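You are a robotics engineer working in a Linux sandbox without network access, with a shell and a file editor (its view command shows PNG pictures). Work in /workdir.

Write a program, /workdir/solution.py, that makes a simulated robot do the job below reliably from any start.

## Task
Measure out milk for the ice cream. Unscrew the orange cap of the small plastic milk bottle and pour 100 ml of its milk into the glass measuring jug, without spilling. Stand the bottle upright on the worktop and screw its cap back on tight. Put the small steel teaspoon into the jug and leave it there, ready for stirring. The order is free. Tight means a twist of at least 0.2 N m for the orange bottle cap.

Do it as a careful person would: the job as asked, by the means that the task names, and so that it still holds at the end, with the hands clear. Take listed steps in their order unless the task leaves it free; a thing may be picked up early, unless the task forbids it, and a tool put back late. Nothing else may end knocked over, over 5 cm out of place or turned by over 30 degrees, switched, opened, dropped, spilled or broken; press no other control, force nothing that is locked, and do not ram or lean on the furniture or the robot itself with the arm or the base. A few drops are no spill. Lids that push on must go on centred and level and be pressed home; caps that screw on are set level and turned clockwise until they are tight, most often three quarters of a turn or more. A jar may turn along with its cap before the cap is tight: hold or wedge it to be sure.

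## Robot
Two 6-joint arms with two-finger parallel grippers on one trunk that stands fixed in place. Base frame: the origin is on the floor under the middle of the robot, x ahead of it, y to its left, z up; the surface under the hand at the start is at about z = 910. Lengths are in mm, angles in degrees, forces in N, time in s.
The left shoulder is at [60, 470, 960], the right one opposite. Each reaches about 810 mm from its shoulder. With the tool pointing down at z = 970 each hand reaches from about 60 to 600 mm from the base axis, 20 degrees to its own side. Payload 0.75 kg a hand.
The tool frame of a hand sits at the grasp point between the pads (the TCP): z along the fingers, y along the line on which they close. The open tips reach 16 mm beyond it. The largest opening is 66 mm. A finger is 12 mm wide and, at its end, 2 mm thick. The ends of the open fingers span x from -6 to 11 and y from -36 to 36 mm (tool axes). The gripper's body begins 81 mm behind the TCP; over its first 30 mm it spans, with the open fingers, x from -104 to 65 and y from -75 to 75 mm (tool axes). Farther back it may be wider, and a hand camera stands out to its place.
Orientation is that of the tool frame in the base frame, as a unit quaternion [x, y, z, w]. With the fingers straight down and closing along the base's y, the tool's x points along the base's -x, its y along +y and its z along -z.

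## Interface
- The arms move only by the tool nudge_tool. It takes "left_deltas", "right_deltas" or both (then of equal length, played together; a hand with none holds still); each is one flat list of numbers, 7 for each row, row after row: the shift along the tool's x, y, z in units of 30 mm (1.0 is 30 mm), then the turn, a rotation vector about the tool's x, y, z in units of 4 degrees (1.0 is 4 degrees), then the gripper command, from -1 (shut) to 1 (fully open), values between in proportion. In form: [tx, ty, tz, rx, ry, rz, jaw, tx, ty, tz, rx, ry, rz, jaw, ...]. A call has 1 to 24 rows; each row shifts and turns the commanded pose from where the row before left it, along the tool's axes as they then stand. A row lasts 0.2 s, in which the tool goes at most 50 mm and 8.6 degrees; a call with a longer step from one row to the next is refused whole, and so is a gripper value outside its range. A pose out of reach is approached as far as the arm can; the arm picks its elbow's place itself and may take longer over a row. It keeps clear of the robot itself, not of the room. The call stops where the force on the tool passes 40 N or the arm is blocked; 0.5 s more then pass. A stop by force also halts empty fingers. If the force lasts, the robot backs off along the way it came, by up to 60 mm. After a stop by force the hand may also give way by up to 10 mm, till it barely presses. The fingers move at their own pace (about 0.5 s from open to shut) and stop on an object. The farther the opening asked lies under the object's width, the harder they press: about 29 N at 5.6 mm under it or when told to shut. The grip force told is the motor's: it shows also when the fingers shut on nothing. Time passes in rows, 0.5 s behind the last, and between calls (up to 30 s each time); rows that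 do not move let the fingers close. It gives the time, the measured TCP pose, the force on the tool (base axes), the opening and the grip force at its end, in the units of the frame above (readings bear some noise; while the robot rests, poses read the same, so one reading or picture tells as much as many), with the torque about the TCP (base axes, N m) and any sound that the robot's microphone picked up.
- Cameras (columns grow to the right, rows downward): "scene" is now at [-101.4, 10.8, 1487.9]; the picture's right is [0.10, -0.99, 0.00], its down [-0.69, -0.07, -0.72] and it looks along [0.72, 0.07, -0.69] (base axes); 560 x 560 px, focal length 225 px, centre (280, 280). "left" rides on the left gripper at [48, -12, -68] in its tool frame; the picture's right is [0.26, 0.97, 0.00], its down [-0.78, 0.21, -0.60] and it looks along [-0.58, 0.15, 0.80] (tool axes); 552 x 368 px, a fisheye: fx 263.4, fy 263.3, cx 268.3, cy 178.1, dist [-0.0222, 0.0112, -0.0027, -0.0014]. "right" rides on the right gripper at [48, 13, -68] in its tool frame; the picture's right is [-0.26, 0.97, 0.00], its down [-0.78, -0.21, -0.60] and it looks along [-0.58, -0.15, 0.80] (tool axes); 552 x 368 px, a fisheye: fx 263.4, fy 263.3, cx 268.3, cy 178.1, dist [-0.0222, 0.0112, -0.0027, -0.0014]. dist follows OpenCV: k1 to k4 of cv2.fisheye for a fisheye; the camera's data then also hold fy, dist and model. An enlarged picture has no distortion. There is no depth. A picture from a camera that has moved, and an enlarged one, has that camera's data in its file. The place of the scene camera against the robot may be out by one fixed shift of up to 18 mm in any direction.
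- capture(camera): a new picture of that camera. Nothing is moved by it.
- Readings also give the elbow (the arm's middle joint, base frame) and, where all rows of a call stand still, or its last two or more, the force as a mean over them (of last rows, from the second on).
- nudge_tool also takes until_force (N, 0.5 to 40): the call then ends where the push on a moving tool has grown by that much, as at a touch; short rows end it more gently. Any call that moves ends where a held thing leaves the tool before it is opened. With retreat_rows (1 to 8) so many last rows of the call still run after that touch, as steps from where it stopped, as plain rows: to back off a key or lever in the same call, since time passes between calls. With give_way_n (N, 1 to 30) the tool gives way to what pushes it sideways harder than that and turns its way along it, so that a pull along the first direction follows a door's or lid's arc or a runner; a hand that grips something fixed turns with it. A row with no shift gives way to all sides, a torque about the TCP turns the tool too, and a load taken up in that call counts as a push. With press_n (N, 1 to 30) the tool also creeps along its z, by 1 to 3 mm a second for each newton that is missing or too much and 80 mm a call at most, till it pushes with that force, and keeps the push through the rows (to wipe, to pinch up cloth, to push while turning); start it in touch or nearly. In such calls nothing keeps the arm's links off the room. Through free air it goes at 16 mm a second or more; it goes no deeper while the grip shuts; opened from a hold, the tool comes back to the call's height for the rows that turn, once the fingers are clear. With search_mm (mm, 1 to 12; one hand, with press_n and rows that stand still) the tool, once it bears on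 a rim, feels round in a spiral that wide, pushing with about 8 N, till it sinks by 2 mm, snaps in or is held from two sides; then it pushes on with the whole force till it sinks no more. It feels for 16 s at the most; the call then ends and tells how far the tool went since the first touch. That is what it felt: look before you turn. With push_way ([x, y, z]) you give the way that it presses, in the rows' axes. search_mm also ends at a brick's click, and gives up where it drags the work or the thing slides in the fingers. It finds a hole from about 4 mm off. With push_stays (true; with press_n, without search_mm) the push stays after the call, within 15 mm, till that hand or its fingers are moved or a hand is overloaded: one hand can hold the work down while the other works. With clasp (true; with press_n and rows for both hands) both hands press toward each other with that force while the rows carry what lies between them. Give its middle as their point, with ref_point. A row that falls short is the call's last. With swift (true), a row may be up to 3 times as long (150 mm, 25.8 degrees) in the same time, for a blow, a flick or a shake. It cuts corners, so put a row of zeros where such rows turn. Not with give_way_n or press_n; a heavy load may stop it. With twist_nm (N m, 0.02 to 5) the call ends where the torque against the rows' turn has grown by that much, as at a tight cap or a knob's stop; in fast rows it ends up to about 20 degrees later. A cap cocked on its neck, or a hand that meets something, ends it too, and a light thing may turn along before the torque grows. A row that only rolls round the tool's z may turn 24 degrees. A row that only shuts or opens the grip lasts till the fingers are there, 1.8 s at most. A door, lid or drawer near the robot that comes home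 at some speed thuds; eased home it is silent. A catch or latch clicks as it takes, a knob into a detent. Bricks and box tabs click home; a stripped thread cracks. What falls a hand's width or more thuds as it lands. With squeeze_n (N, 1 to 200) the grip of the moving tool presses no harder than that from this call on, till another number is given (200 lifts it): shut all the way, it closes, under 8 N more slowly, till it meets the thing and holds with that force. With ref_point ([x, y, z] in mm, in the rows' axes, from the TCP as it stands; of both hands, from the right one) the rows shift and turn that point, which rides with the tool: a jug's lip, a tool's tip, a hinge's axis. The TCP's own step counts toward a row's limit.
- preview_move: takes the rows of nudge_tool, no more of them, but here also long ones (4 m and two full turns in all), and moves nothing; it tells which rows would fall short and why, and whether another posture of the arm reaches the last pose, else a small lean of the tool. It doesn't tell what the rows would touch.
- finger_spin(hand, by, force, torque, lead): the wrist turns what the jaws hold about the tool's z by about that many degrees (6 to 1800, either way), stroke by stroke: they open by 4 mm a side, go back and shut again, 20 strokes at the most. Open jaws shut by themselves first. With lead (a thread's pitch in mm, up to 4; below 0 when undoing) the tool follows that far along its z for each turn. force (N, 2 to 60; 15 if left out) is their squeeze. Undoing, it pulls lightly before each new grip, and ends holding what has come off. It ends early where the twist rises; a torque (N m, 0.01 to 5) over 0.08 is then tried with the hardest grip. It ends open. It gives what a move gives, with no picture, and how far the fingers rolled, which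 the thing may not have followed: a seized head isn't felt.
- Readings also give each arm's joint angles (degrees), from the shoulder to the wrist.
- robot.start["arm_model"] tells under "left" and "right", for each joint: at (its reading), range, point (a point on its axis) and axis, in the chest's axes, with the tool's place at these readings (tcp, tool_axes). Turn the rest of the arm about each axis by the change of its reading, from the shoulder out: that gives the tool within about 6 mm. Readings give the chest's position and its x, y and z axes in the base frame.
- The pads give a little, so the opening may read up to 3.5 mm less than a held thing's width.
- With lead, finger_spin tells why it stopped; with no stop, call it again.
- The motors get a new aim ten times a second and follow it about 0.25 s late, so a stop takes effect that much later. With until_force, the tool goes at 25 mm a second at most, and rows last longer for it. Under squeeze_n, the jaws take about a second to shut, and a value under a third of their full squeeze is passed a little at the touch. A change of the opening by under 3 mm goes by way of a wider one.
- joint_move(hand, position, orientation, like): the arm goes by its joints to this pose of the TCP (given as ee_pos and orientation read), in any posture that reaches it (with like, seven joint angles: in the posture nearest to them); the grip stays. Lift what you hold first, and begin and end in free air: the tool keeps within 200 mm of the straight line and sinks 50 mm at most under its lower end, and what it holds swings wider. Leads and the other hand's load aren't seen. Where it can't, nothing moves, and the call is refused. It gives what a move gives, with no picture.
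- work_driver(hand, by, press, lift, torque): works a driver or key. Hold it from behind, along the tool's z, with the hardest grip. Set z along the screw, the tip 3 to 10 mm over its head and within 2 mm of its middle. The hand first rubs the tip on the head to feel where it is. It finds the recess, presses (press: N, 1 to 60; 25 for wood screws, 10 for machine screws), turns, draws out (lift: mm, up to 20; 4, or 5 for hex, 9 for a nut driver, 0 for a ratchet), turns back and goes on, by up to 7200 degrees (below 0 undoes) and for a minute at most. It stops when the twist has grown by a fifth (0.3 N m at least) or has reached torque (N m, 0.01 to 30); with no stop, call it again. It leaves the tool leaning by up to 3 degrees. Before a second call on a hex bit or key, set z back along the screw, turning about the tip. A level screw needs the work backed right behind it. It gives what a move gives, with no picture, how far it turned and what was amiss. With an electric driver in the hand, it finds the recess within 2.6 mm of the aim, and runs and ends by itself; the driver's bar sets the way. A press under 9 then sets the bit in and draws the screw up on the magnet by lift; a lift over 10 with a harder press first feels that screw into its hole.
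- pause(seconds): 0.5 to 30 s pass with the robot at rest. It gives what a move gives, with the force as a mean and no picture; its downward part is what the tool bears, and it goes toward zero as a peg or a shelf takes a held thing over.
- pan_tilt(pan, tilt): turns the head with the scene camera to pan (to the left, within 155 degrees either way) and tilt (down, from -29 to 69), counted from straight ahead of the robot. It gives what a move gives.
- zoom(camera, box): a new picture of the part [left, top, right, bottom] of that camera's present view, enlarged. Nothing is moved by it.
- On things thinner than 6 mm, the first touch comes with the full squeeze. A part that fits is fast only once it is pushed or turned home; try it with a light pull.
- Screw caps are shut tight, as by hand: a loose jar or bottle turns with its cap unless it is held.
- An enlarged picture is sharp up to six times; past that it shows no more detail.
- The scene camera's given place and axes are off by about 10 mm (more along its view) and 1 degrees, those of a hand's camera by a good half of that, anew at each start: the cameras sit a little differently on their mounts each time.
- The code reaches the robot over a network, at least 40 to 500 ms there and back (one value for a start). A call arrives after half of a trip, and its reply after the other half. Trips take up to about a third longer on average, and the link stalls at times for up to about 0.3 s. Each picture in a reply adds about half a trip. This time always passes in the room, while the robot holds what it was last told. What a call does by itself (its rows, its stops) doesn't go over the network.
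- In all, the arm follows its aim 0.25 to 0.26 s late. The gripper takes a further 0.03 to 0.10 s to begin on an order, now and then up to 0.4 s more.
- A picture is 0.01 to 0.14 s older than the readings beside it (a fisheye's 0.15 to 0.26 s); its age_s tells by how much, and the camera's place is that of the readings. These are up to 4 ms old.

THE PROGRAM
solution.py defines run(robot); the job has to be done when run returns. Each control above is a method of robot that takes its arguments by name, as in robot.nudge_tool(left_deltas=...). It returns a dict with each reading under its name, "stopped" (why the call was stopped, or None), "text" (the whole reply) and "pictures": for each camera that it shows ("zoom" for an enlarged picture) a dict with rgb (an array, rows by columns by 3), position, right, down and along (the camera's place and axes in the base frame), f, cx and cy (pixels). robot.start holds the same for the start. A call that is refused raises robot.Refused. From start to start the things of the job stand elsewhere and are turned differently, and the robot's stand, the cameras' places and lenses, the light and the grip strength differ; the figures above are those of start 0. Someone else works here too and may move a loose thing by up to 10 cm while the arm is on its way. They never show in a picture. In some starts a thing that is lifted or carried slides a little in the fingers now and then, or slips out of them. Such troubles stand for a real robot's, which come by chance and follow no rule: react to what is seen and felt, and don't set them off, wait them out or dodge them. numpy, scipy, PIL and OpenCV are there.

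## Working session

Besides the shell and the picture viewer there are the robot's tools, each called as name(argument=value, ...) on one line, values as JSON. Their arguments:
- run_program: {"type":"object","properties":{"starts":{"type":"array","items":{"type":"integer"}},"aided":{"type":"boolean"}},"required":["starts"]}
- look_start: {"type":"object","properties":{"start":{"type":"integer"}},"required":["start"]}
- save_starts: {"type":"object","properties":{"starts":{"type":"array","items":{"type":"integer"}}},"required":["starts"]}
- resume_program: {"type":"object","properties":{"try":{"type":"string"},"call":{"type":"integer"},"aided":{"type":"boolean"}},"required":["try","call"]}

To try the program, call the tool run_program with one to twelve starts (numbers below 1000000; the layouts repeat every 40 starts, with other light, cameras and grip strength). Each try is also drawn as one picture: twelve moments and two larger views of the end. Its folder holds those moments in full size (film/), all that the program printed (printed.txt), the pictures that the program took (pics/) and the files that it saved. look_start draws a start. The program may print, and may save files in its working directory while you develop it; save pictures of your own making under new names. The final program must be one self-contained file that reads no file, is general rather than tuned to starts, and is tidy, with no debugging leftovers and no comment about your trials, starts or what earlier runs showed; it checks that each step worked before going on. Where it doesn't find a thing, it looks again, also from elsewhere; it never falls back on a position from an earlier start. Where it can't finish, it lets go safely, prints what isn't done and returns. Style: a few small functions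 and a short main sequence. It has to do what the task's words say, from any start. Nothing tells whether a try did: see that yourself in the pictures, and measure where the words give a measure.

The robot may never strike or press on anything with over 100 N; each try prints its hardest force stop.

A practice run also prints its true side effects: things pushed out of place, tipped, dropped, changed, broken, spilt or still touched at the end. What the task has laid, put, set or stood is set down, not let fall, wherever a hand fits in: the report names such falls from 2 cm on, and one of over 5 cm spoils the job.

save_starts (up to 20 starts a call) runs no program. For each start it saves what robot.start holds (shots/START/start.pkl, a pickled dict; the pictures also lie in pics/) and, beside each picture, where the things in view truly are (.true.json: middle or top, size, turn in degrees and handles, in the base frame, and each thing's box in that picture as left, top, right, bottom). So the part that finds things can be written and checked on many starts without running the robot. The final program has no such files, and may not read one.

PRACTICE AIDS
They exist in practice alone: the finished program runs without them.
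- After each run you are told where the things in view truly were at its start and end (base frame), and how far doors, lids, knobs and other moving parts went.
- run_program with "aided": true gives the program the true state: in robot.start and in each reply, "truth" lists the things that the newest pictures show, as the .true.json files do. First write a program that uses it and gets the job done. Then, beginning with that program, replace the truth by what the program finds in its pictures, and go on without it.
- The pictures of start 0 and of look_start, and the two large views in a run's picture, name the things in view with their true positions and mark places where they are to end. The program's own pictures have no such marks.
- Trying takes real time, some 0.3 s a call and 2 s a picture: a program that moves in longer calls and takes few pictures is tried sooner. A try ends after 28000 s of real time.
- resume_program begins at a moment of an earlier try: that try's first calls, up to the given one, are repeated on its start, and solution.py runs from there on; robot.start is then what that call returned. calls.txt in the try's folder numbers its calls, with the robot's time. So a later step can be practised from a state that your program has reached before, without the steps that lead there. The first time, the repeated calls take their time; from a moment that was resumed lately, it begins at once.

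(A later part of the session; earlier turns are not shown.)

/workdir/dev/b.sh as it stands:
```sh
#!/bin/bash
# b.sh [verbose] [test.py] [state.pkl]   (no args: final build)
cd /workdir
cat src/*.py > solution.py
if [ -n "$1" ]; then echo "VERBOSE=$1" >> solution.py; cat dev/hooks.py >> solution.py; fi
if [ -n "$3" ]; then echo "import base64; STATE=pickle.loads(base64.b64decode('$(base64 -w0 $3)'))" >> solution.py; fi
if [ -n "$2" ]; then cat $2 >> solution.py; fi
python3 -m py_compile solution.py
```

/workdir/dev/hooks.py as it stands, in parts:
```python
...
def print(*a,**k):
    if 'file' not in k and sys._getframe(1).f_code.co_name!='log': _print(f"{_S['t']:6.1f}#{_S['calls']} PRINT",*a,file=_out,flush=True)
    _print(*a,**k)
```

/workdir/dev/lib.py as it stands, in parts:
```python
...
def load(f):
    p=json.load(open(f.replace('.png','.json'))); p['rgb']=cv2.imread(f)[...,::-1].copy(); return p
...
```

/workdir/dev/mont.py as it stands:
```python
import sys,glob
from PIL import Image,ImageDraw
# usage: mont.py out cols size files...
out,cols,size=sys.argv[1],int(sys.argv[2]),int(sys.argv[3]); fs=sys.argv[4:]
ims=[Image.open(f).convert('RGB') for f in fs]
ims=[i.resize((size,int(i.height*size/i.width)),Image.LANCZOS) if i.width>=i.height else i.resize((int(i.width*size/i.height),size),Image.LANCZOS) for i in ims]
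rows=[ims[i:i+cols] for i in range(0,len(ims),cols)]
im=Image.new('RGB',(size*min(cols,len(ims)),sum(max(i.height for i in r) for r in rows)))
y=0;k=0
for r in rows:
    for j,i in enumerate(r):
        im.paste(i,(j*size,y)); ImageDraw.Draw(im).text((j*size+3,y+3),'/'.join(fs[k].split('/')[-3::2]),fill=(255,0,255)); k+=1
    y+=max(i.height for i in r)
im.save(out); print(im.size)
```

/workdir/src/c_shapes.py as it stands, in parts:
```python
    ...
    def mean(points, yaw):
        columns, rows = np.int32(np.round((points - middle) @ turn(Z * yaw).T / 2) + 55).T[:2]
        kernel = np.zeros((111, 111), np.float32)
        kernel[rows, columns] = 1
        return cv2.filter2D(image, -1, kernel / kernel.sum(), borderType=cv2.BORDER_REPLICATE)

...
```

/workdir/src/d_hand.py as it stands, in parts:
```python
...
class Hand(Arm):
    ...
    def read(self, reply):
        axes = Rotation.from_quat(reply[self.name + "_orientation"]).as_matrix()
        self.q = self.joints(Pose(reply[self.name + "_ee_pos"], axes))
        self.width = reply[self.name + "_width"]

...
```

```bash
cd /workdir; sed -n '225,252p' runs/059_start3012/calls.txt; for d in runs/059_* runs/056_* runs/057_* runs/055_*; do echo $d $(wc -l < $d/calls.txt) $(tail -1 $d/calls.txt); done
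```

```text
225 385.8 s zoom
226 392.3 s nudge_tool
227 394.1 s nudge_tool
228 395.1 s nudge_tool
229 395.6 s capture
230 397.2 s zoom
231 398.8 s nudge_tool
232 400.6 s nudge_tool
233 401.1 s capture
234 401.7 s zoom
235 402.8 s nudge_tool
236 404.7 s nudge_tool
237 405.1 s capture
238 405.6 s zoom
239 407.4 s nudge_tool
240 408.7 s nudge_tool
241 410.3 s nudge_tool
242 412.2 s nudge_tool
243 412.6 s capture
244 413.2 s zoom
245 414.6 s nudge_tool
246 416.6 s nudge_tool
247 417.1 s capture
248 417.8 s zoom
249 419.5 s nudge_tool
250 421.0 s nudge_tool
251 423.0 s nudge_tool
252 423.5 s capture
runs/059_start1003 264 264 435.4 s zoom
runs/059_start10034 286 286 517.2 s zoom
runs/059_start1046 250 250 433.3 s zoom
runs/059_start11041 334 334 570.4 s zoom
runs/059_start2009 253 253 486.6 s zoom
runs/059_start3012 433 433 657.7 s zoom
runs/059_start4015 276 276 451.3 s zoom
runs/059_start5021 254 254 483.9 s zoom
runs/059_start6025 265 265 447.5 s zoom
runs/059_start7026 312 312 517.6 s zoom
runs/059_start8027 251 251 417.4 s zoom
runs/059_start9030 415 415 681.7 s zoom
runs/056_start181 267 267 465.1 s zoom
runs/056_start184 249 249 459.6 s zoom
runs/056_start186 300 300 549.0 s zoom
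runs/056_start187 241 241 437.7 s zoom
runs/056_start188 256 256 434.8 s zoom
runs/056_start189 292 292 522.6 s zoom
runs/056_start191 279 279 512.2 s zoom
runs/056_start193 246 246 488.1 s zoom
runs/056_start194 253 253 443.3 s zoom
runs/056_start196 262 262 490.4 s zoom
runs/056_start197 247 247 466.8 s zoom
runs/056_start198 239 239 409.9 s zoom
runs/057_start189 296 296 497.6 s zoom
runs/057_start199 249 249 479.8 s zoom
runs/057_start201 266 266 447.4 s zoom
runs/057_start204 249 249 448.0 s zoom
runs/055_start160 258 258 464.7 s zoom
runs/055_start162 245 245 462.8 s zoom
runs/055_start163 252 252 464.8 s zoom
runs/055_start166 255 255 455.8 s zoom
runs/055_start170 265 265 442.3 s zoom
runs/055_start172 259 259 512.9 s zoom
runs/055_start174 245 245 435.9 s zoom
runs/055_start176 248 248 474.0 s zoom
runs/055_start177 253 253 447.5 s zoom
runs/055_start178 250 250 466.1 s zoom
runs/055_start179 252 252 438.0 s zoom
runs/055_start181 271 271 418.6 s nudge_tool
```

```bash
cd /workdir/runs/059_start3012/pics; python3 ../../../dev/mont.py /tmp/n.png 4 380 268_zoom.png 272_zoom.png 276_zoom.png 282_zoom.png 287_zoom.png 300_zoom.png 314_zoom.png 341_zoom.png 369_zoom.png 405_zoom.png 449_zoom.png 463_zoom.png; python3 ../../../dev/mont.py /tmp/n2.png 3 520 267_right.png 281_right.png 313_right.png 368_right.png 448_right.png 462_right.png
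```

```text
(1520, 1140)
(1560, 692)
```

View /tmp/n.png

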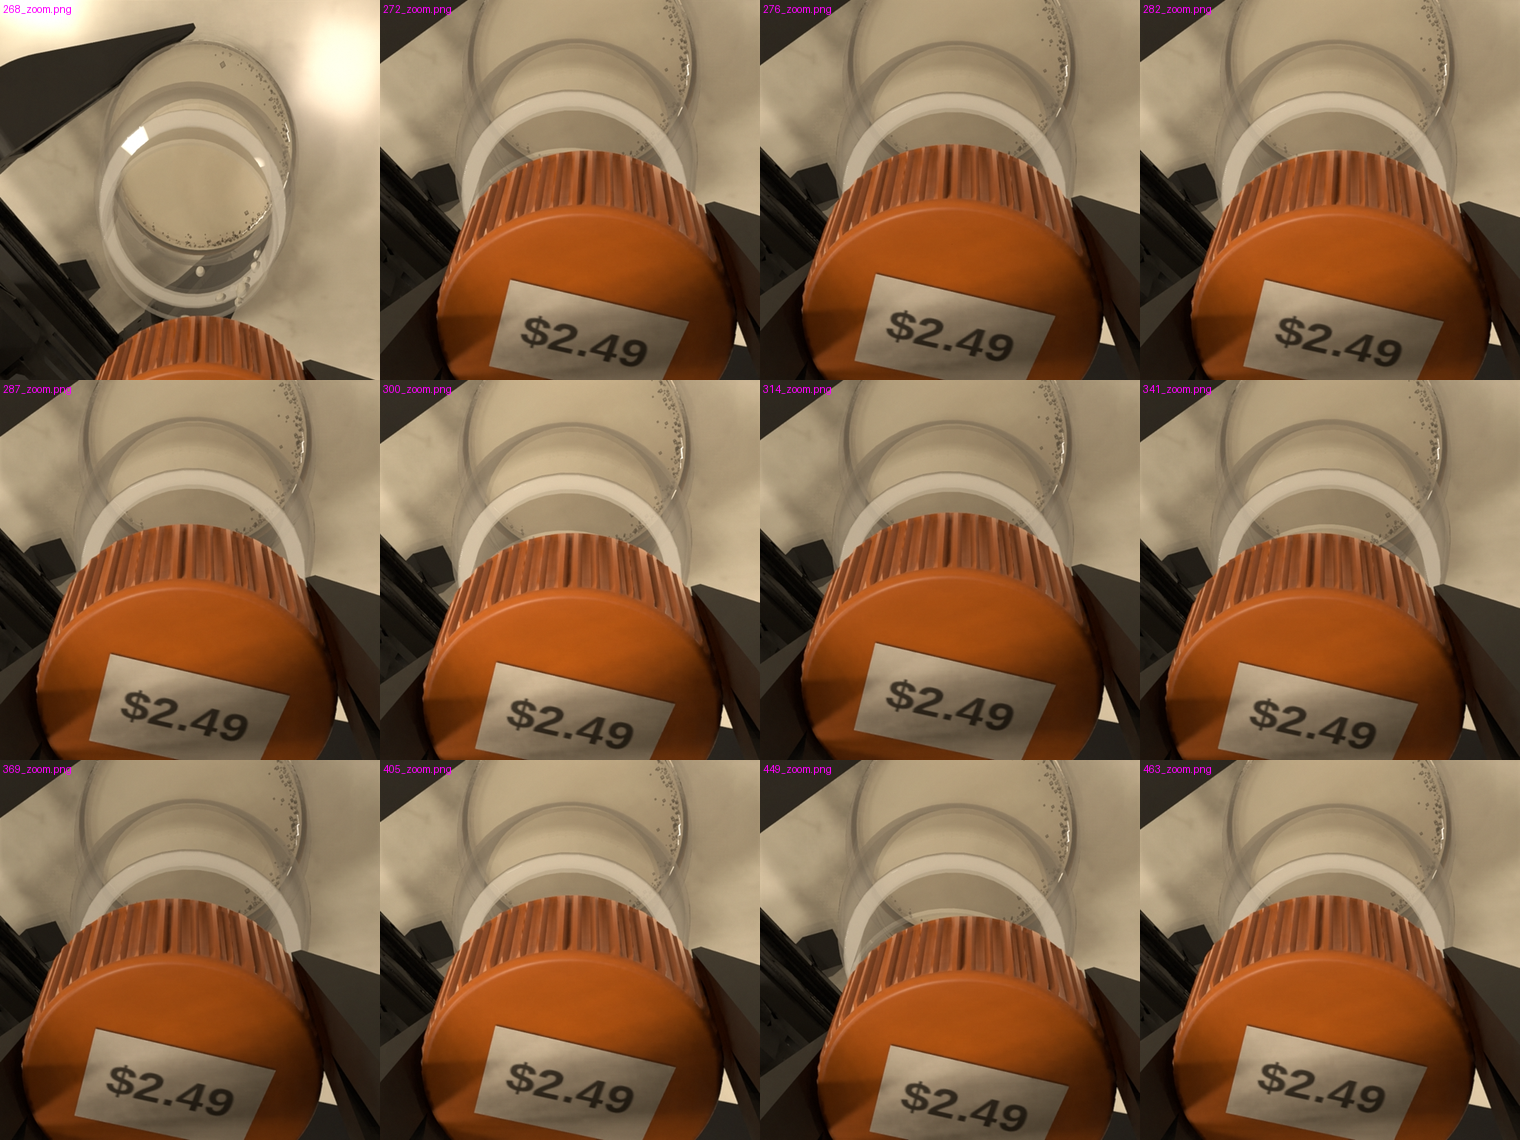

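View /tmp/n2.png

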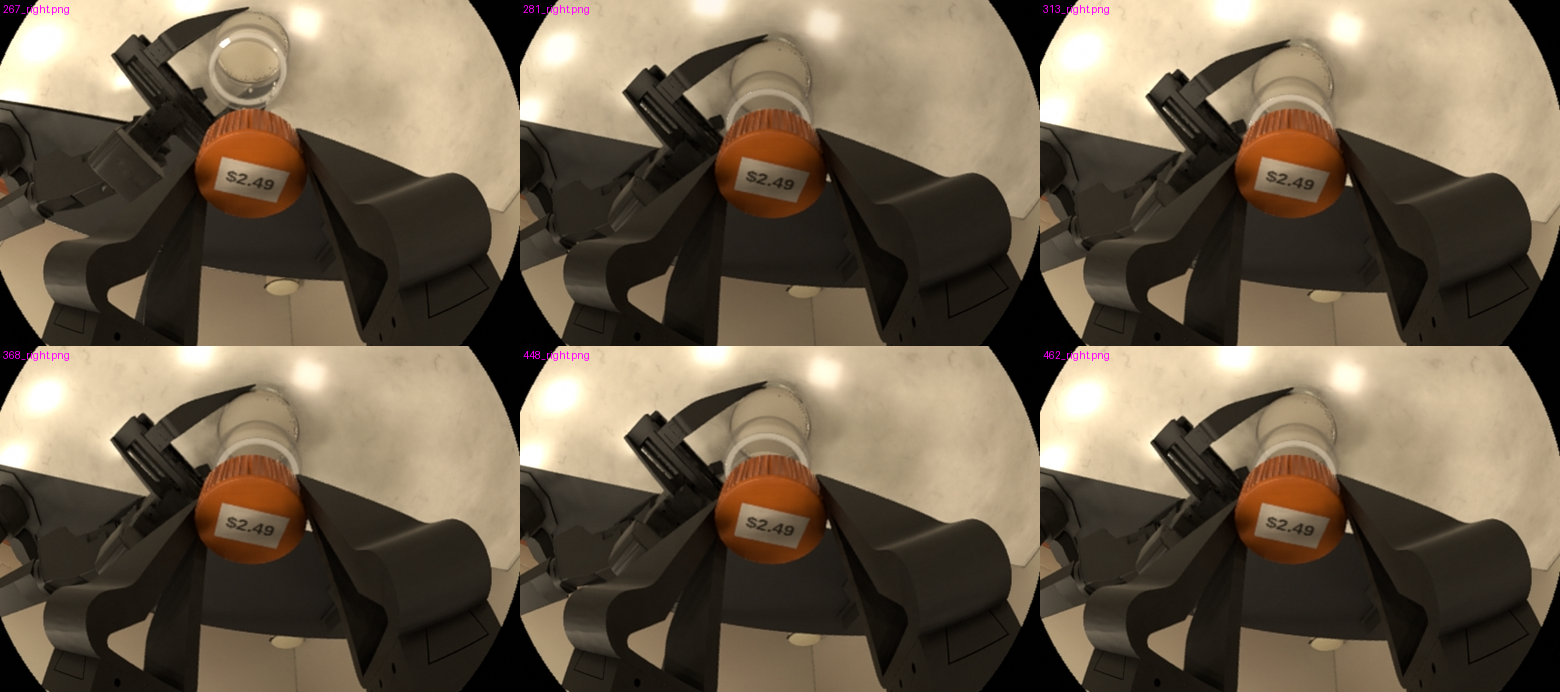

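```bash
cd /workdir; dev/b.sh 0
```

```text
(no output)
```

run_program(starts=[3012], aided=true)

```text
start 3012: the program ran to its end; ended at 475 s after 266 calls; force stops 0; side effects: none; picture: runs/060_start3012/film.png
truly, at the start (base frame, mm): small milk bottle middle [478.0, -71.0, 1000.0], turned -77.0 degrees; glass measuring jug middle [618.0, 130.0, 968.0], turned -67.0 degrees; quartz worktop top [630.0, 60.0, 910.0], turned -90.0 degrees; teaspoon middle [409.0, 276.0, 917.0], turned -43.0 degrees; steel pot middle [661.0, 566.0, 1000.0], turned -64.0 degrees; black pot trivet middle [620.0, 650.0, 919.0], turned -90.0 degrees; top right drawer unit drawer middle [472.0, -606.0, 779.0], slid to 0.0 (shut 0.0, open 475.0); orange bottle cap middle [478.0, -71.0, 1085.0], turned -77.0 degrees
truly, at the end (base frame, mm): small milk bottle middle [366.0, -119.0, 1000.0], turned -46.0 degrees; glass measuring jug middle [618.0, 130.0, 968.0], turned -67.0 degrees; quartz worktop top [630.0, 60.0, 910.0], turned -90.0 degrees; teaspoon middle [633.0, 108.0, 958.0], turned 172.0 degrees; orange bottle cap middle [366.0, -119.0, 1085.0], turned 9.0 degrees; steel pot middle [661.0, 566.0, 1000.0], turned -64.0 degrees; top right drawer unit drawer middle [472.0, -606.0, 779.0], slid to 0.0 (shut 0.0, open 475.0)
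truly, parts that move: top right drawer unit drawer slides from 0 (shut) to 475 (open) mm: 0 at the start, 0 to 0 on the way, 0 at the end; left base cupboard door turns from 0 (shut) to 108 (open) degrees: 0 at the start, 0 to 0 on the way, 0 at the end
  392 milk [0, 0, 0, 0, 0, 0, 50, 79, 91, 94, 102, 101] 79.4
The jug holds 101 ml.
  434 r set_cap_on True [-2.6 -1.5  3.9]
  452 tight [-0.13, 0.12, 0.32]
All done.
```

```bash
cd /workdir; grep -n -A400 'MARK m2' runs/060_start3012/log.txt | grep -v ' fit ' | cut -c1-220 | head -70
```

```text
237: 392.0#221 MARK m2 221
238- 392.0#221 PRINT The jug holds 101 ml.
239- 401.2#223 r p=[ 344.4 -139.2 1159.1] dp=[-1.7 -1.2  1.2] dR=[0.3 0.1 0.2] q=[  50   23   38   -1  119 -160] F=[-15.6, -19.1, -18.5] M=[0.32, -0.25, -0.02] w=38.6
240- 402.3#224 r p=[ 351.5 -129.8 1142.6] dp=[-2.3 -0.8  8.1] dR=[ 0.9 -0.3  0.4] q=[  50   24   41   -1  115 -160] F=[14.5, 15.9, 13.0] M=[-0.22, 0.28, 0.02] w=38.6
242- 402.3#225 r capseat 38.6 [0.4 0.3 5.8] le cap:[351.0, -132.0, 1133.0],-100.0,1 bottle:[377.0, -119.0, 1000.0],-61.0,0
244- 402.3#226 r neck cap-neck [-25.3 -12.7  50.2] true [-26. -13.  48.]
245- 406.4#227 r p=[ 369.  -117.8 1117.2] dp=[ 0.4  2.2 -6.1] dR=[-0.7  0.5  0.3] q=[  49   29   38    0  115 -161] F=[1.1, 2.3, 5.8] M=[-0.31, 0.21, -0.07] w=38.6
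246- 408.1#228 r p=[ 377.6 -115.7 1108.4] dp=[ 0.8  1.1 -3.1] dR=[-0.2  0.3  0.2] q=[  48   30   38   -1  113 -161] F=[12.0, 14.4, 23.6] M=[-0.21, 0.19, 0.02] w=38.6
248- 408.1#229 r capseat 38.6 [-0.9  0.   6.8] le cap:[377.0, -118.0, 1100.0],-100.0,1 bottle:[378.0, -119.0, 1000.0],-61.0,0
250- 408.1#230 r neck cap-neck [-1.   0.5 14.2] true [-1.  1. 14.]
251- 410.6#231 r p=[ 365.2 -125.1 1123.7] dp=[-2.7 -3.3 -1. ] dR=[-0.6  0.5 -0.3] q=[  48   27   40   -1  115 -161] F=[17.7, 18.9, 12.8] M=[-0.17, -0.01, -0.01] w=38.6
252- 412.6#232 r p=[ 380.6 -114.5 1112.6] dp=[ 3.   2.7 -0.6] dR=[ 0.6 -0.6  0. ] q=[  48   30   37   -2  113 -161] F=[3.2, 5.0, 7.6] M=[-0.19, 0.26, 0.01] w=38.6
254- 412.6#233 r capseat 38.6 [-1.   0.   6.9] le cap:[380.0, -117.0, 1104.0],-100.0,0 bottle:[377.0, -119.0, 1000.0],-61.0,0
256- 412.6#234 r neck cap-neck [ 2.2  2.  17.3] true [ 3.  2. 19.]
257- 415.0#235 r p=[ 365.8 -124.  1127.6] dp=[-0.6 -0.7  1.9] dR=[ 0.1 -0.  -0.5] q=[  48   28   38    0  116 -160] F=[1.5, 1.6, -6.4] M=[0.06, -0.16, -0.02] w=38.6
258- 416.9#236 r p=[ 378.2 -116.2 1112.6] dp=[ 2.2  2.4 -1.7] dR=[0.3 0.2 0.1] q=[  48   31   36   -1  115 -161] F=[-14.2, -14.7, -11.5] M=[-0.18, 0.24, 0.0] w=38.6
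260- 416.9#237 r capseat 38.6 [-0.9  0.1  6.7] le cap:[378.0, -119.0, 1103.0],-100.0,1 bottle:[377.0, -119.0, 1000.0],-61.0,0
262- 416.9#238 r neck cap-neck [ 2.1  0.3 18.2] true [ 2.  0. 18.]
263- 419.4#239 r p=[ 365.1 -124.5 1127.8] dp=[ 0.2 -1.   3. ] dR=[ 0.1 -0.2 -0.3] q=[  48   28   38    0  116 -161] F=[-0.8, -1.4, -9.5] M=[0.23, -0.32, -0.04] w=38.6
264- 421.3#240 r p=[ 377.2 -117.7 1111.3] dp=[ 2.7  1.1 -2.1] dR=[ 0.1 -0.2  0. ] q=[  48   30   37   -1  114 -161] F=[-15.6, -17.8, -13.6] M=[-0.23, 0.32, 0.0] w=38.6
266- 421.3#241 r capseat 38.6 [-0.8  0.   6.7] le cap:[376.0, -120.0, 1102.0],-100.0,2 bottle:[377.0, -119.0, 1000.0],-61.0,0
268- 421.3#242 r neck cap-neck [-0.4 -1.  17.2] true [ 0. -1. 17.]
269- 423.6#243 r p=[ 363.3 -125.3 1123.3] dp=[-1.9 -2.5 -1.2] dR=[-0.4  0.4 -0.4] q=[  48   27   40    0  115 -160] F=[18.6, 20.4, 14.3] M=[0.0, -0.13, -0.03] w=38.6
270- 425.5#244 r p=[ 377.5 -116.  1110.2] dp=[ 2.7  2.1 -2.8] dR=[0.2 0.1 0.3] q=[  48   30   37   -1  114 -162] F=[-17.7, -19.3, -14.0] M=[-0.16, 0.25, -0.03] w=38.6
272- 425.5#245 r capseat 38.6 [-0.9  0.   6.7] le cap:[377.0, -118.0, 1101.0],-100.0,2 bottle:[377.0, -119.0, 1000.0],-61.0,0
274- 425.5#246 r neck cap-neck [-0.7  0.8 15.8] true [ 0.  1. 16.]
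275- 428.0#247 r p=[ 365.5 -124.5 1123.6] dp=[-0.2 -1.2 -1.3] dR=[-0.3  0.4 -0.2] q=[  48   28   39    0  116 -161] F=[19.0, 20.8, 12.9] M=[0.19, -0.24, -0.01] w=38.6
276- 429.9#248 r p=[ 379.2 -116.7 1112. ] dp=[ 3.9  1.9 -1.3] dR=[ 0.2 -0.2 -0.2] q=[  48   30   36   -2  114 -161] F=[-11.6, -14.5, -8.5] M=[-0.23, 0.34, 0.01] w=38.6
278- 429.9#249 r capseat 38.6 [-0.9 -0.   6.8] le cap:[379.0, -119.0, 1103.0],-101.0,1 bottle:[377.0, -119.0, 1000.0],-61.0,0
280- 429.9#250 r neck cap-neck [ 1.3 -0.2 18.1] true [ 2.  0. 18.]
281- 432.9#251 r p=[ 377.  -118.1 1099.2] dp=[ 1.7  0.5 -1.1] dR=[0.1 0.1 0.3] q=[  48   28   43   -1  110 -162] F=[19.9, 23.1, 14.1] M=[-0.27, 0.16, -0.06] w=38.6
282- 434.2#252 r p=[ 375.9 -118.8 1097.3] dp=[ 0.5 -0.1  5. ] dR=[ 0.8 -0.3  0.4] q=[  48   26   46   -1  108 -162] F=[17.5, 22.0, 16.9] M=[-0.35, 0.24, -0.03] w=38.6
283- 434.2#252 r set_cap_on True [-2.6 -1.5  3.9]
284- 450.8#255 STOPPED stopped in row 21 (right hand): the torque grew by the amount asked; the commanded pose is now the measured on
285- 450.8#255 r p=[ 374.3 -117.7 1094. ] dp=[0. 0. 0.] dR=[0. 0. 0.] q=[ 49  27  46  -1 109 105] F=[2.9, 3.0, 4.3] M=[0.01, 0.24, -0.17] w=38.6
286- 450.8#255 twist stopped in row 21 (right hand) 105.0 [0.01, 0.24, -0.17]
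287- 452.3#256 tight [-0.13, 0.12, 0.32]
288- 454.6#257 r grip 1 65.7
289- 457.3#258 r p=[ 364.9 -129.5 1139.2] dp=[-1.8 -3.2 11.1] dR=[ 1.  -0.8  0.6] q=[ 48  27  37  -1 117 104] F=[9.6, 11.2, 5.9] M=[0.02, 0.11, 0.05] w=65.7
290- 458.2#259 r p=[ 356.5 -138.4 1140.3] dp=[ 0.2 -0.6 -5.2] dR=[-0.9  0.9  0.6] q=[ 48  26  39  -1 118 104] F=[13.4, 16.6, 9.9] M=[0.25, -0.21, 0.02] w=65.7
291- 459.6#260 l grip 1 66.2
292- 462.1#261 l p=[357.3 -98.7 987.8] dp=[-3.8 -3.2  3. ] dR=[-1.1 -0.2 -0.4] q=[  72   31   90 -119   37  134] F=[8.6, -19.0, -5.5] M=[0.12, 0.35, -0.17] w=66.2
293- 463.9#262 l p=[ 271.7  -20.3 1006.2] dp=[ 0.8 -1.  -0.4] dR=[-0.5  0.  -0.1] q=[  80   15  115 -116   47  137] F=[4.8, -15.0, -4.7] M=[0.17, 0.08, -0.28] w=66.2
294- 466.0#263 l p=[ 268.2  -19.8 1159.9] dp=[-2.8 -0.4 -0.1] dR=[-0.4  0.4 -0.4] q=[ 81   2 100 -85  40  96] F=[0.3, -1.0, -7.8] M=[0.06, -0.09, 0.19] w=66.2
295- 471.4#264 l p=[ 300.   470.4 1156.2] dp=[ 0.   0.4 -3.8] dR=[-1.7 -0.1 -0.8] q=[ -1 -21  92   4 108  -2] F=[3.0, -1.2, -7.5] M=[0.08, -0.31, 0.1] w=66.2
296- 475.1#265 r p=[ 307.  -474.2 1156.8] dp=[ 7.  -4.2 -3.2] dR=[ 1.3 -0.2  0.7] q=[ -2 -19  92   0 108  -4] F=[12.0, 0.3, 11.3] M=[0.04, 0.35, 0.0] w=65.7
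297- 475.1#266 find bottle 0.74 [ 351.8 -131.8  906.5] r[ 0.  0. -0.] bottle:[366.0, -119.0, 1000.0],-46.0,0
298- 475.1#266 PRINT All done.
```

```bash
cd /workdir; grep -h set_cap_on runs/05[1567]_*/log.txt | cut -c1-80 | awk '{print}' | head -80; for d in runs/05[1567]_*; do echo -n "$(grep -c set_cap_on $d/log.txt) "; done; echo; ls dev; cat dev/mm.py
```

```text
 459.9#233 l set_cap_on True [ 0.8 -0.9  4.9]
 499.4#257 r set_cap_on True [-0.6 -0.6  4.2]
 384.3#230 l set_cap_on True [ 1.6 -3.1  4.2]
 462.6#295 l set_cap_on True [ 0.6 -0.7  4.1]
 427.8#244 l set_cap_on True [ 0.2 -3.2  4.1]
 415.9#242 r set_cap_on True [1.8 2.7 3.8]
 415.9#240 r set_cap_on True [-0.9 -0.   5.1]
 423.3#244 r set_cap_on True [2.6 2.5 3.2]
 419.8#231 r set_cap_on True [-1.1 -0.3  3.5]
 423.3#238 r set_cap_on True [-1.2 -1.2  6. ]
 414.1#240 r set_cap_on True [1.5 1.9 3.7]
 402.4#251 r set_cap_on True [-1.9  0.6  8.2]
 467.9#244 r set_cap_on True [0.9 1.8 3. ]
 394.5#231 r set_cap_on True [-0.4  2.   3.7]
 432.3#234 r set_cap_on True [-1.4  0.1  4.3]
 406.7#239 r set_cap_on True [-0.9  1.5  5.1]
 424.8#236 r set_cap_on True [ 0.2 -0.6  2.6]
 390.3#232 r set_cap_on False [ 1.6 -1.1 14.4]
 397.3#238 r set_cap_on True [0.7 0.3 2.9]
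 424.1#253 r set_cap_on True [-0.4  1.   4.7]
 418.5#235 r set_cap_on True [-0.2 -1.2  3.6]
 503.5#284 l set_cap_on True [-0.5 -2.4  4.7]
 394.0#226 l set_cap_on True [ 2.6 -0.1  3.8]
 392.0#241 l set_cap_on True [ 3.5 -4.6  4.7]
 481.1#278 r set_cap_on True [-0.7  0.9  3.1]
 469.4#265 r set_cap_on True [0.1 0.9 3.4]
 443.4#231 r set_cap_on True [-0.3  0.8  2.6]
 399.2#238 l set_cap_on True [ 1.4 -1.7  4. ]
 448.8#248 r set_cap_on True [-0.7  2.4  4. ]
 424.6#233 r set_cap_on True [-1.  -0.2  3.2]
 370.6#225 r set_cap_on True [0.5 1.3 3.8]
 456.6#282 r set_cap_on True [1.2 2.3 5.4]
 437.7#235 r set_cap_on True [0.1 0.8 5.8]
 383.1#232 l set_cap_on False [ 2.3 -0.7 14.9]
 388.9#237 l set_cap_on False [ 1.4 -0.3 15.1]
 404.1#251 l set_cap_on True [ 1.4 -1.2  3.7]
 406.1#235 r set_cap_on True [0.4 2.  4.5]
1 1 1 0 1 1 1 1 1 1 1 1 1 1 1 1 1 1 2 0 1 1 1 1 1 1 1 1 1 1 1 1 1 1 3 1 
b.sh
base.py
bot.py
cal.py
cal2.py
capt.py
common.py
core.py
dry.py
dry_extra.py
ds.py
final_v1.py
fing.py
fing2.py
hand.py
hooks.py
lastjug.py
lib.py
mcrop.py
milk.py
mk.sh
mm.py
mnt.py
mock.py
mont.py
mset.py
s011.pkl
show.sh
sub.py
t1.py
t10.py
t11.py
t12.py
t2.py
t3.py
t4.py
t5.py
t6.py
t7.py
t8.py
t9.py
u1.py
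u2.py
u3.py
u4.py
u5.py
v1.py
v2.py
v3.py
v4.py
v5.py
v6.py
vis.py
w1.py
w2.py
import pickle,sys
d='runs/'+sys.argv[1]
a,b=pickle.load(open(d+'/m1.pkl','rb')),pickle.load(open(d+'/m2.pkl','rb'))
b['bottle']=a['bottle']; pickle.dump(b,open('/tmp/state.pkl','wb'))
```

```bash
cd /workdir; ls runs/060_start3012/pics | grep png | tail -22 | tr '\n' ' '; cat > solution.py <<'E'
def run(robot):
    def show(r):
        print({k: r[k] for k in r if k.startswith(("right_", "left_")) and k.split("_", 1)[1] in ("ee_pos", "force", "width", "joint angles", "orientation")})
        for t in r.get("truth", []):
            if "bottle" in t["name"]:
                print(t)
    show(robot.start)
    show(robot.capture(camera="right"))
    show(robot.capture(camera="scene"))
    r = robot.capture(camera="left")
E
```

```text
230_left.png 235_zoom.png 236_left.png 242_zoom.png 247_left.png 257_left.png 258_zoom.png 263_right.png 264_zoom.png 267_right.png 268_zoom.png 271_right.png 272_zoom.png 275_right.png 276_zoom.png 279_right.png 280_zoom.png 284_right.png 285_zoom.png 288_right.png 289_zoom.png 307_zoom.png 
```

resume_program(try="059_start3012", call=240, aided=true)

```text
start 3012: the program ran to its end; ended at 405 s after 3 calls; force stops 0; side effects: small milk is still touched; small milk/cap is still touched; picture: runs/061_start3012/film.png
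truly, at the start (base frame, mm): small milk bottle middle [478.0, -71.0, 1000.0], turned -77.0 degrees; glass measuring jug middle [618.0, 130.0, 968.0], turned -67.0 degrees; quartz worktop top [630.0, 60.0, 910.0], turned -90.0 degrees; teaspoon middle [409.0, 276.0, 917.0], turned -43.0 degrees; steel pot middle [661.0, 566.0, 1000.0], turned -64.0 degrees; black pot trivet middle [620.0, 650.0, 919.0], turned -90.0 degrees; top right drawer unit drawer middle [472.0, -606.0, 779.0], slid to 0.0 (shut 0.0, open 475.0); orange bottle cap middle [478.0, -71.0, 1085.0], turned -77.0 degrees
truly, at the end (base frame, mm): small milk bottle middle [376.0, -112.0, 1000.0], turned -72.0 degrees; glass measuring jug middle [617.0, 130.0, 968.0], turned -68.0 degrees; quartz worktop top [630.0, 60.0, 910.0], turned -90.0 degrees; teaspoon middle [632.0, 111.0, 957.0], turned 177.0 degrees; orange bottle cap middle [374.0, -115.0, 1099.0], turned -111.0 degrees
truly, parts that move: top right drawer unit drawer slides from 0 (shut) to 475 (open) mm: 0 at the start, 0 to 0 on the way, 0 at the end; top left drawer unit drawer slides from 0 (shut) to 475 (open) mm: 0 at the start, 0 to 0 on the way, 0 at the end
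{'left_ee_pos': [392.7, -103.5, 981.2], 'left_orientation': [0.235, 0.73, -0.213, 0.606], 'left_force': [-1.4, 2.4, 2.2], 'left_width': 58.7, 'left_joint angles': [68.8, 36.7, 0.0, 83.0, -116.9, 35.4, 129.6], 'right_ee_pos': [374.4, -115.5, 1103.2], 'right_orientation': [0.967, 0.255, 0.019, -0.001], 'right_force': [14.4, 16.4, 17.3], 'right_width': 39.4, 'right_joint angles': [48.9, 25.6, 0.0, 45.4, -1.2, 107.0, -161.0]}
{'name': 'small milk bottle', 'centre': [375.0, -112.0, 1000.0], 'size': [63.0, 62.0, 180.0], 'yaw': -72.0, 'tilt': 0, 'foot_top_z': [910.0, 1091.0]}
{'name': 'orange bottle cap', 'centre': [374.0, -115.0, 1099.0], 'size': [41.0, 41.0, 18.0], 'yaw': -111.0, 'tilt': 2, 'foot_top_z': [1089.0, 1109.0]}
{}
{'name': 'small milk bottle', 'centre': [375.0, -112.0, 1000.0], 'size': [63.0, 62.0, 180.0], 'yaw': -72.0, 'tilt': 0, 'foot_top_z': [910.0, 1091.0]}
{'name': 'orange bottle cap', 'centre': [374.0, -115.0, 1099.0], 'size': [41.0, 41.0, 18.0], 'yaw': -111.0, 'tilt': 2, 'foot_top_z': [1089.0, 1109.0]}
{}
{'name': 'small milk bottle', 'centre': [375.0, -112.0, 1000.0], 'size': [63.0, 62.0, 180.0], 'yaw': -72.0, 'tilt': 0, 'foot_top_z': [910.0, 1091.0]}
{'name': 'orange bottle cap', 'centre': [374.0, -115.0, 1099.0], 'size': [41.0, 41.0, 18.0], 'yaw': -111.0, 'tilt': 2, 'foot_top_z': [1089.0, 1109.0]}
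```

```bash
cd /workdir; cat > dev/capstat.py <<'E'
import sys,glob,re,numpy as np
for d in sorted(sum((glob.glob(a) for a in sys.argv[1:]),[])):
    try: L=open(d+'/log.txt').read().split('\n')
    except: continue
    idx=[i for i,l in enumerate(L) if 'set_cap_on' in l]
    m2=[i for i,l in enumerate(L) if 'MARK m2' in l]
    last=m2[0] if m2 else 0
    for i in idx:
        seg=L[last:i]; last=i
        necks=[k for k,l in enumerate(seg) if 'neck cap-neck' in l]
        k=necks[-1]
        mv=lambda l:(np.array(re.search(r' p=\[(.*?)\]',l).group(1).split(),float),np.array(re.search(r'q=\[(.*?)\]',l).group(1).split(),int))
        before=[mv(l) for l in seg[:k] if ' p=[' in l][-1]; after=[mv(l) for l in seg[k:] if ' p=[' in l]
        hand=L[i].split()[1]; sh=np.array([60,470 if hand=='l' else -470])
        u=before[0][:2]-sh; r=np.linalg.norm(u); u/=r; v=np.array([-u[1],u[0]])*(1 if hand=='r' else -1)
        off=np.array(re.search(r'cap-neck \[(.*?)\]',seg[k]).group(1).split(),float)
        dd=after[0][0]-before[0]
        print(d[5:],hand,L[i].split()[3],'looks',len(necks),'r %.0f'%r,'q',before[1][1:3],'off(rad,tan) %.1f %.1f z %.1f'%(off[:2]@u,off[:2]@v,off[2]),'drift %.1f %.1f %.1f'%(dd[:2]@u,dd[:2]@v,dd[2]))
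E
python3 dev/capstat.py 'runs/05[1567]_*' 'runs/060*' | sort -k7,7n
```

```text
055_start166 r True looks 3 r 432 q [16 59] off(rad,tan) 0.5 0.3 z 17.9 drift -0.8 -1.0 -13.5
051_start143 l True looks 3 r 435 q [18 57] off(rad,tan) -0.1 0.7 z 19.5 drift 0.6 1.3 -13.6
056_start193 r True looks 4 r 436 q [17 58] off(rad,tan) -0.1 0.1 z 19.9 drift -0.5 -0.4 -13.0
056_start186 l True looks 2 r 440 q [19 55] off(rad,tan) -0.4 0.8 z 17.4 drift -0.1 0.1 -13.2
057_start204 r True looks 4 r 441 q [18 55] off(rad,tan) 0.8 -0.4 z 20.2 drift -0.4 -0.2 -13.2
056_start181 r True looks 4 r 442 q [19 53] off(rad,tan) 0.8 0.0 z 22.0 drift -0.4 0.0 -13.6
055_start176 r True looks 4 r 443 q [20 53] off(rad,tan) -0.7 -0.4 z 19.0 drift 0.1 -0.2 -12.8
055_start178 r True looks 3 r 443 q [19 55] off(rad,tan) -0.0 -0.3 z 18.2 drift -0.6 -0.1 -12.2
051_start140 l True looks 2 r 445 q [20 53] off(rad,tan) 0.7 -0.2 z 16.8 drift -0.7 1.1 -13.4
055_start172 r True looks 4 r 450 q [21 51] off(rad,tan) 0.3 -0.4 z 19.3 drift -0.0 -0.3 -13.7
056_start187 l True looks 4 r 450 q [22 50] off(rad,tan) -0.1 -0.5 z 19.3 drift 0.6 -0.1 -12.5
056_start197 r True looks 3 r 451 q [22 49] off(rad,tan) -0.5 -0.5 z 18.5 drift 0.1 -0.1 -12.6
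056_start189 r True looks 3 r 452 q [22 49] off(rad,tan) -0.2 0.1 z 17.0 drift -0.0 -0.1 -13.4
056_start191 r True looks 3 r 452 q [22 50] off(rad,tan) 0.6 -0.2 z 18.4 drift -0.5 -0.0 -13.6
056_start198 r True looks 2 r 452 q [22 50] off(rad,tan) 0.4 -0.3 z 19.3 drift 0.4 0.1 -13.2
051_start167 r True looks 6 r 453 q [22 50] off(rad,tan) -0.4 -0.2 z 18.9 drift 0.3 -0.2 -12.1
055_start162 r True looks 3 r 454 q [23 48] off(rad,tan) -0.3 -0.6 z 19.6 drift 0.0 0.0 -13.1
056_start194 l True looks 4 r 454 q [23 49] off(rad,tan) 0.3 -0.7 z 18.2 drift -0.4 0.5 -9.1
057_start201 l False looks 1 r 454 q [22 49] off(rad,tan) -0.3 -0.8 z 19.0 drift -2.3 0.6 -4.9
057_start201 l False looks 3 r 454 q [22 49] off(rad,tan) -0.4 -0.4 z 18.8 drift -1.8 0.4 -4.8
057_start201 l True looks 3 r 455 q [23 48] off(rad,tan) 1.2 0.8 z 20.2 drift -0.5 -0.1 -12.9
051_start142 r True looks 3 r 456 q [23 48] off(rad,tan) 0.4 -0.2 z 20.7 drift 0.2 -0.4 -13.1
051_start171 r True looks 3 r 457 q [23 47] off(rad,tan) 0.8 -0.5 z 17.8 drift -1.1 -0.1 -13.1
055_start170 r True looks 7 r 457 q [24 44] off(rad,tan) -0.5 0.6 z 19.9 drift -0.3 -0.6 -13.2
055_start179 r False looks 3 r 458 q [24 47] off(rad,tan) -0.5 -0.8 z 18.7 drift -1.3 -0.2 -4.1
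056_start184 r True looks 3 r 458 q [24 47] off(rad,tan) -0.1 0.1 z 19.6 drift 0.3 0.1 -13.4
057_start189 r True looks 5 r 458 q [23 46] off(rad,tan) 0.7 -0.6 z 19.8 drift -0.6 -0.1 -12.5
055_start179 r True looks 1 r 460 q [24 46] off(rad,tan) 1.3 0.2 z 19.3 drift -1.2 -0.2 -12.1
051_start161 l True looks 6 r 461 q [25 44] off(rad,tan) 0.4 0.6 z 20.8 drift -0.3 0.3 -13.3
051_start150 l True looks 2 r 463 q [25 45] off(rad,tan) 0.5 0.8 z 18.8 drift -0.6 0.4 -12.3
055_start174 r True looks 4 r 463 q [25 44] off(rad,tan) -0.4 0.9 z 19.2 drift -0.1 -0.6 -12.4
057_start199 r True looks 3 r 463 q [26 41] off(rad,tan) -0.5 -0.6 z 22.9 drift 1.2 -0.4 -17.8
056_start196 r True looks 3 r 465 q [26 43] off(rad,tan) -0.8 0.6 z 19.7 drift -0.0 -0.4 -13.4
055_start163 r True looks 3 r 467 q [26 43] off(rad,tan) 0.7 0.4 z 19.9 drift -1.5 -0.7 -13.2
055_start177 r True looks 3 r 469 q [27 42] off(rad,tan) 0.1 -1.0 z 19.2 drift -1.2 0.5 -10.9
056_start188 l True looks 6 r 471 q [28 37] off(rad,tan) -0.5 -0.7 z 17.3 drift 2.5 0.7 -14.2
060_start3012 r True looks 7 r 476 q [30 36] off(rad,tan) 0.7 -1.1 z 18.1 drift -2.5 0.7 -12.8
055_start160 r True looks 7 r 478 q [29 38] off(rad,tan) 1.4 1.0 z 19.9 drift -1.3 -1.3 -9.5
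```

```bash
cd /workdir; python3 - <<'E'
import glob,json,numpy as np
for d in sorted(glob.glob('runs/059_*')):
    fs=sorted([f for f in glob.glob(d+'/pics/*.json') if 'zoom' in f],key=lambda f:int(f.split('/')[-1].split('_')[0]))
    js=[json.load(open(f)) for f in fs]
    k=max(i for i,j in enumerate(js[:-1]) if j['position'][2]>1400)
    neck=js[k+1:-1]
    p=np.array(neck[-1]['position']); print(d,len(neck),p, np.hypot(p[0]-60,470-abs(p[1])).round())
E
```

```text
runs/059_start1003 6 [ 393.9 -114.3 1181.2] 488.0
runs/059_start10034 12 [ 384.7   89.8 1177. ] 500.0
runs/059_start1046 2 [ 422.7 -145.9 1174.7] 486.0
runs/059_start11041 14 [ 399.2  123.7 1179.9] 485.0
runs/059_start2009 4 [ 418.1 -104.6 1180.5] 512.0
runs/059_start3012 44 [ 424.2  -98.4 1180.2] 520.0
runs/059_start4015 4 [ 375.8   80.2 1177.4] 502.0
runs/059_start5021 3 [ 403.  -112.4 1178. ] 496.0
runs/059_start6025 2 [ 392.9 -129.4 1178.7] 476.0
runs/059_start7026 2 [ 403.2   95.  1176.3] 508.0
runs/059_start8027 4 [ 387.1   78.3 1178.4] 510.0
runs/059_start9030 27 [ 374.    79.1 1176.2] 501.0
```

```bash
cd /workdir; for s in 9030 11041 10034; do echo $s; python3 - <<E
import re
L=[l.split() for l in open('runs/059_start$s/calls.txt')]
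print(''.join({'nudge_tool':'n','capture':'c','zoom':'z ','pause':'P','pan_tilt':'T'}[l[3]] for l in L[-135:]))
E
done; cd runs/059_start9030/pics; ls | grep zoom.png | sed -n '/^32[0-9]/,$p' | tr '\n' ' '; python3 ../../../dev/mont.py /tmp/n.png 7 230 $(ls | grep zoom.png | sed -n '/^32[0-9]/,$p' | tail -28)
```

```text
9030
z nncz nncz nncz nncz nnncz nncz nncz nnncz nncz nnncz nncz nncz nnncz nncz nnncz nncz nnncz nncz nnncz nncz nncz nnncz nncz nncz nnncz nncz nncz nnnnnnnnnnnnnnnnz 
11041
nPnPz cnPnPz cnPnPz cnPnPz cnPnPz cnPnPz cnPnPz nnnncnnnnnnnnncz nncz nncz nncz nnncz nnncz nncz nncz nncz nnncz nncz nnncz nncz nnncz nncz nnnnnnnnnnnnnnnnz 
10034
nPnPz cnPnPz cnPnPz cnPnPz cnPnPz cnPnPz cnPnPz cnPnPz cnPnPz nnncnnnnnnnnncz nncz nncz nncz nncz nnncz nncz nncz nncz nncz nncz nnncz nncz nnnnnnnnnnnnnnnnz 
323_zoom.png 327_zoom.png 331_zoom.png 336_zoom.png 340_zoom.png 345_zoom.png 349_zoom.png 353_zoom.png 358_zoom.png 363_zoom.png 368_zoom.png 372_zoom.png 376_zoom.png 381_zoom.png 385_zoom.png 391_zoom.png 395_zoom.png 400_zoom.png 404_zoom.png 409_zoom.png 413_zoom.png 418_zoom.png 423_zoom.png 427_zoom.png 431_zoom.png 436_zoom.png 440_zoom.png 445_zoom.png 463_zoom.png (1610, 920)
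```

View /tmp/n.png

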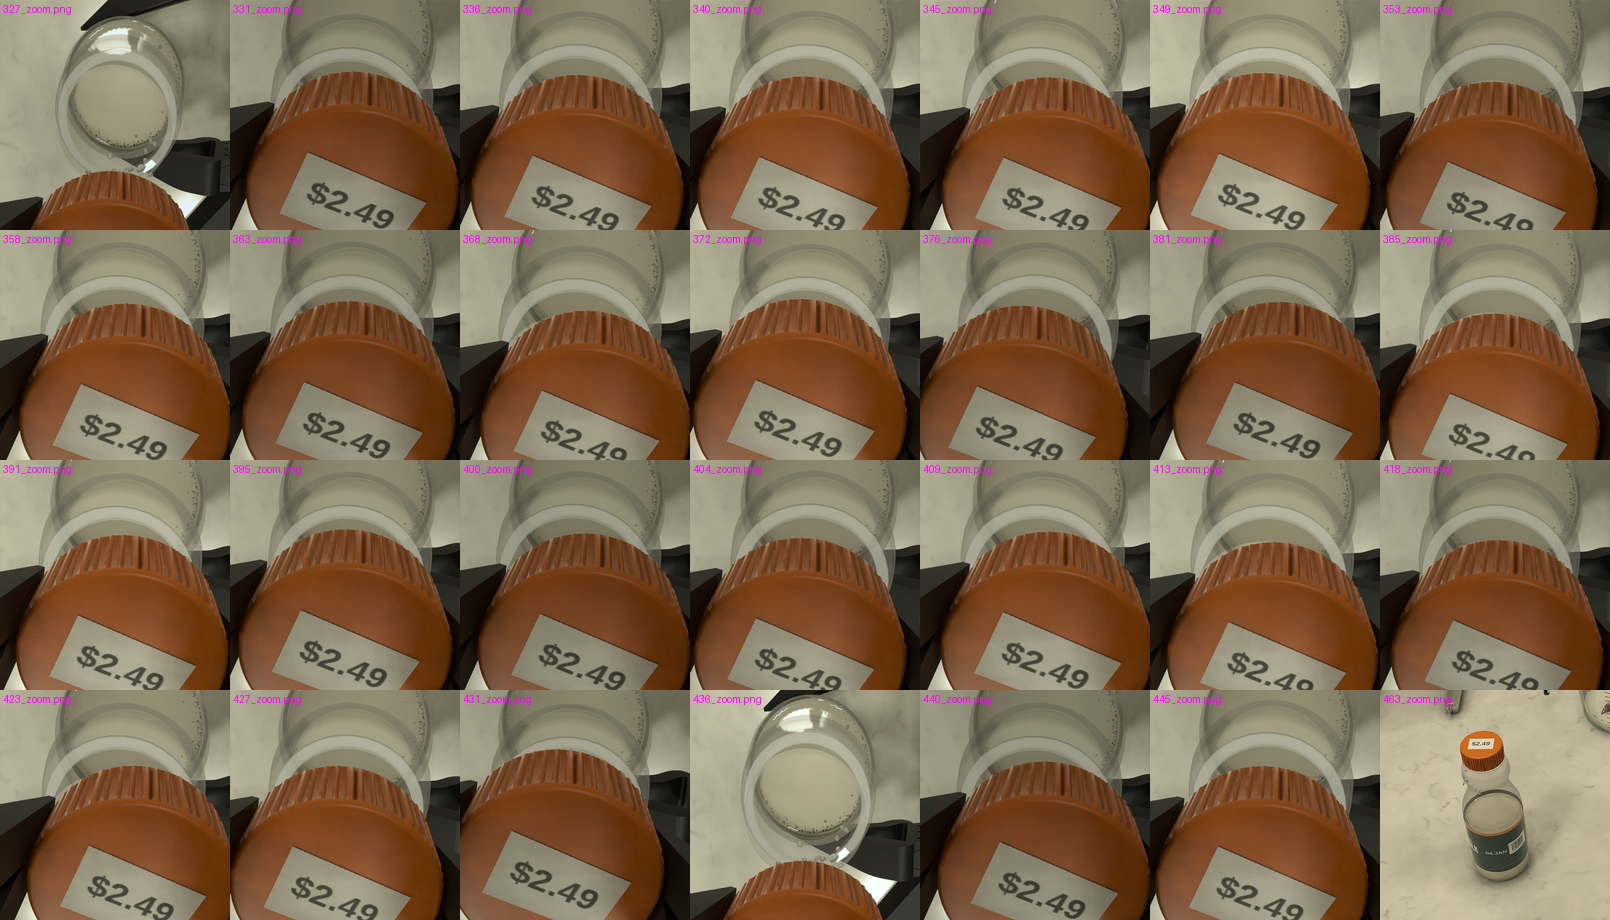

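```bash
cd /workdir; cat > dev/capbias.py <<'E'
import sys,glob,re,numpy as np
np.set_printoptions(precision=1,suppress=True,linewidth=200,sign=' ',floatmode='fixed')
A=lambda s:np.array(s.replace(',',' ').split(),float)
for d in sorted(sum((glob.glob(a) for a in sys.argv[1:]),[])):
    try: L=open(d+'/log.txt').read().split('\n')
    except: continue
    rows=[];res=[]
    for l in L:
        m=re.search(r'^.*? ([lr]) p=\[(.*?)\].*q=\[(.*?)\]',l)
        if m: p,q=A(m.group(2)),A(m.group(3))
        m=re.search(r'([lr]) capseat (\S+) \[(.*?)\].*cap:\[(.*?)\],(\S+),(\d+) bottle:\[(.*?)\],(\S+),(\d+)',l)
        if m: seat,ct,bt=A(m.group(3)),int(m.group(6)),int(m.group(9))
        m=re.search(r'([lr]) neck cap-neck \[(.*?)\] true \[(.*?)\]',l)
        if m and A(m.group(2))[2]<30:
            hand=m.group(1); sh=np.array([60,470 if hand=='l' else -470]); u=p[:2]-sh; u/=np.linalg.norm(u); v=np.array([-u[1],u[0]])*(1 if hand=='r' else -1)
            M=np.array([[*u,0],[*v,0],[0,0,1]]); rows.append((M@A(m.group(2)),M@A(m.group(3)),ct,bt,seat))
        if 'set_cap_on' in l: res.append((l.split()[3][0],rows[-1][1].round(1)))
    if rows:
        b=np.array([r[1]-r[0] for r in rows]); print(d[5:].ljust(14),hand,len(rows),'true-est',b.mean(0),'tilt cap %.1f bot %.1f'%(np.mean([r[2] for r in rows]),np.mean([r[3] for r in rows])),'seat',rows[-1][4],*[f'{a}{x}' for a,x in res])
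E
python3 dev/capbias.py 'runs/05[1567]_*' 'runs/060*'
```

```text
Traceback (most recent call last):
  File "/workdir/dev/capbias.py", line 17, in <module>
    if 'set_cap_on' in l: res.append((l.split()[3][0],rows[-1][1].round(1)))
                                                      ~~~~^^^^
IndexError: list index out of range
```

```bash
cd /workdir; for d in runs/0[345]*; do if [ -f $d/log.txt ]; then n=$(grep -c 'cap-neck.*true \[' $d/log.txt); [ $n -gt 0 ] && echo -n "${d#runs/}:$n "; fi; done; echo; sed -i "s/if 'set_cap_on' in l: res/if 'set_cap_on' in l and rows: res/" dev/capbias.py; python3 dev/capbias.py 'runs/04*' 'runs/05*' 'runs/060*'
```

```text
038_start1:5 038_start14:9 038_start33:3 043_start105:14 044_start105:1 045_start105:15 047_start105:6 048_start115:5 049_start115:4 
043_start105   r 13 true-est [ 0.7  0.7 -1.0] tilt cap 1.2 bot 0.0 seat [-0.1 -0.1  9.8] T[  2.2   0.5  20.0] T[  2.2   0.5  24.0] F[  0.1   1.4  23.0]
045_start105   r 14 true-est [ 1.2  0.2 -1.3] tilt cap 1.7 bot 0.4 seat [-0.1 -0.2  9.5]
047_start105   r 5 true-est [ 0.9  0.8 -1.5] tilt cap 1.4 bot 0.0 seat [-0.1 -0.1  9.6] T[ 1.4 -0.1 19.0] F[  1.5   1.3  17.0] T[  0.8   0.6  17.0] T[  1.5   1.3  17.0]
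048_start115   l 4 true-est [-0.6  0.0 -1.9] tilt cap 0.0 bot 0.0 seat [ 0.4  0.3  5.3] T[-1.4  0.1 18.0] T[  0.1   1.4  17.0] T[  0.0   0.0  18.0] T[-0.8 -0.6 18.0]
049_start115   l 3 true-est [-0.9  0.1 -1.9] tilt cap 0.3 bot 0.0 seat [ 0.4  0.3  5.2] T[-1.4  0.1 18.0]
060_start3012  r 6 true-est [ 0.4 -0.2  0.2] tilt cap 1.2 bot 0.0 seat [-0.9 -0.0  6.8] T[ 1.3 -1.5 18.0]
```

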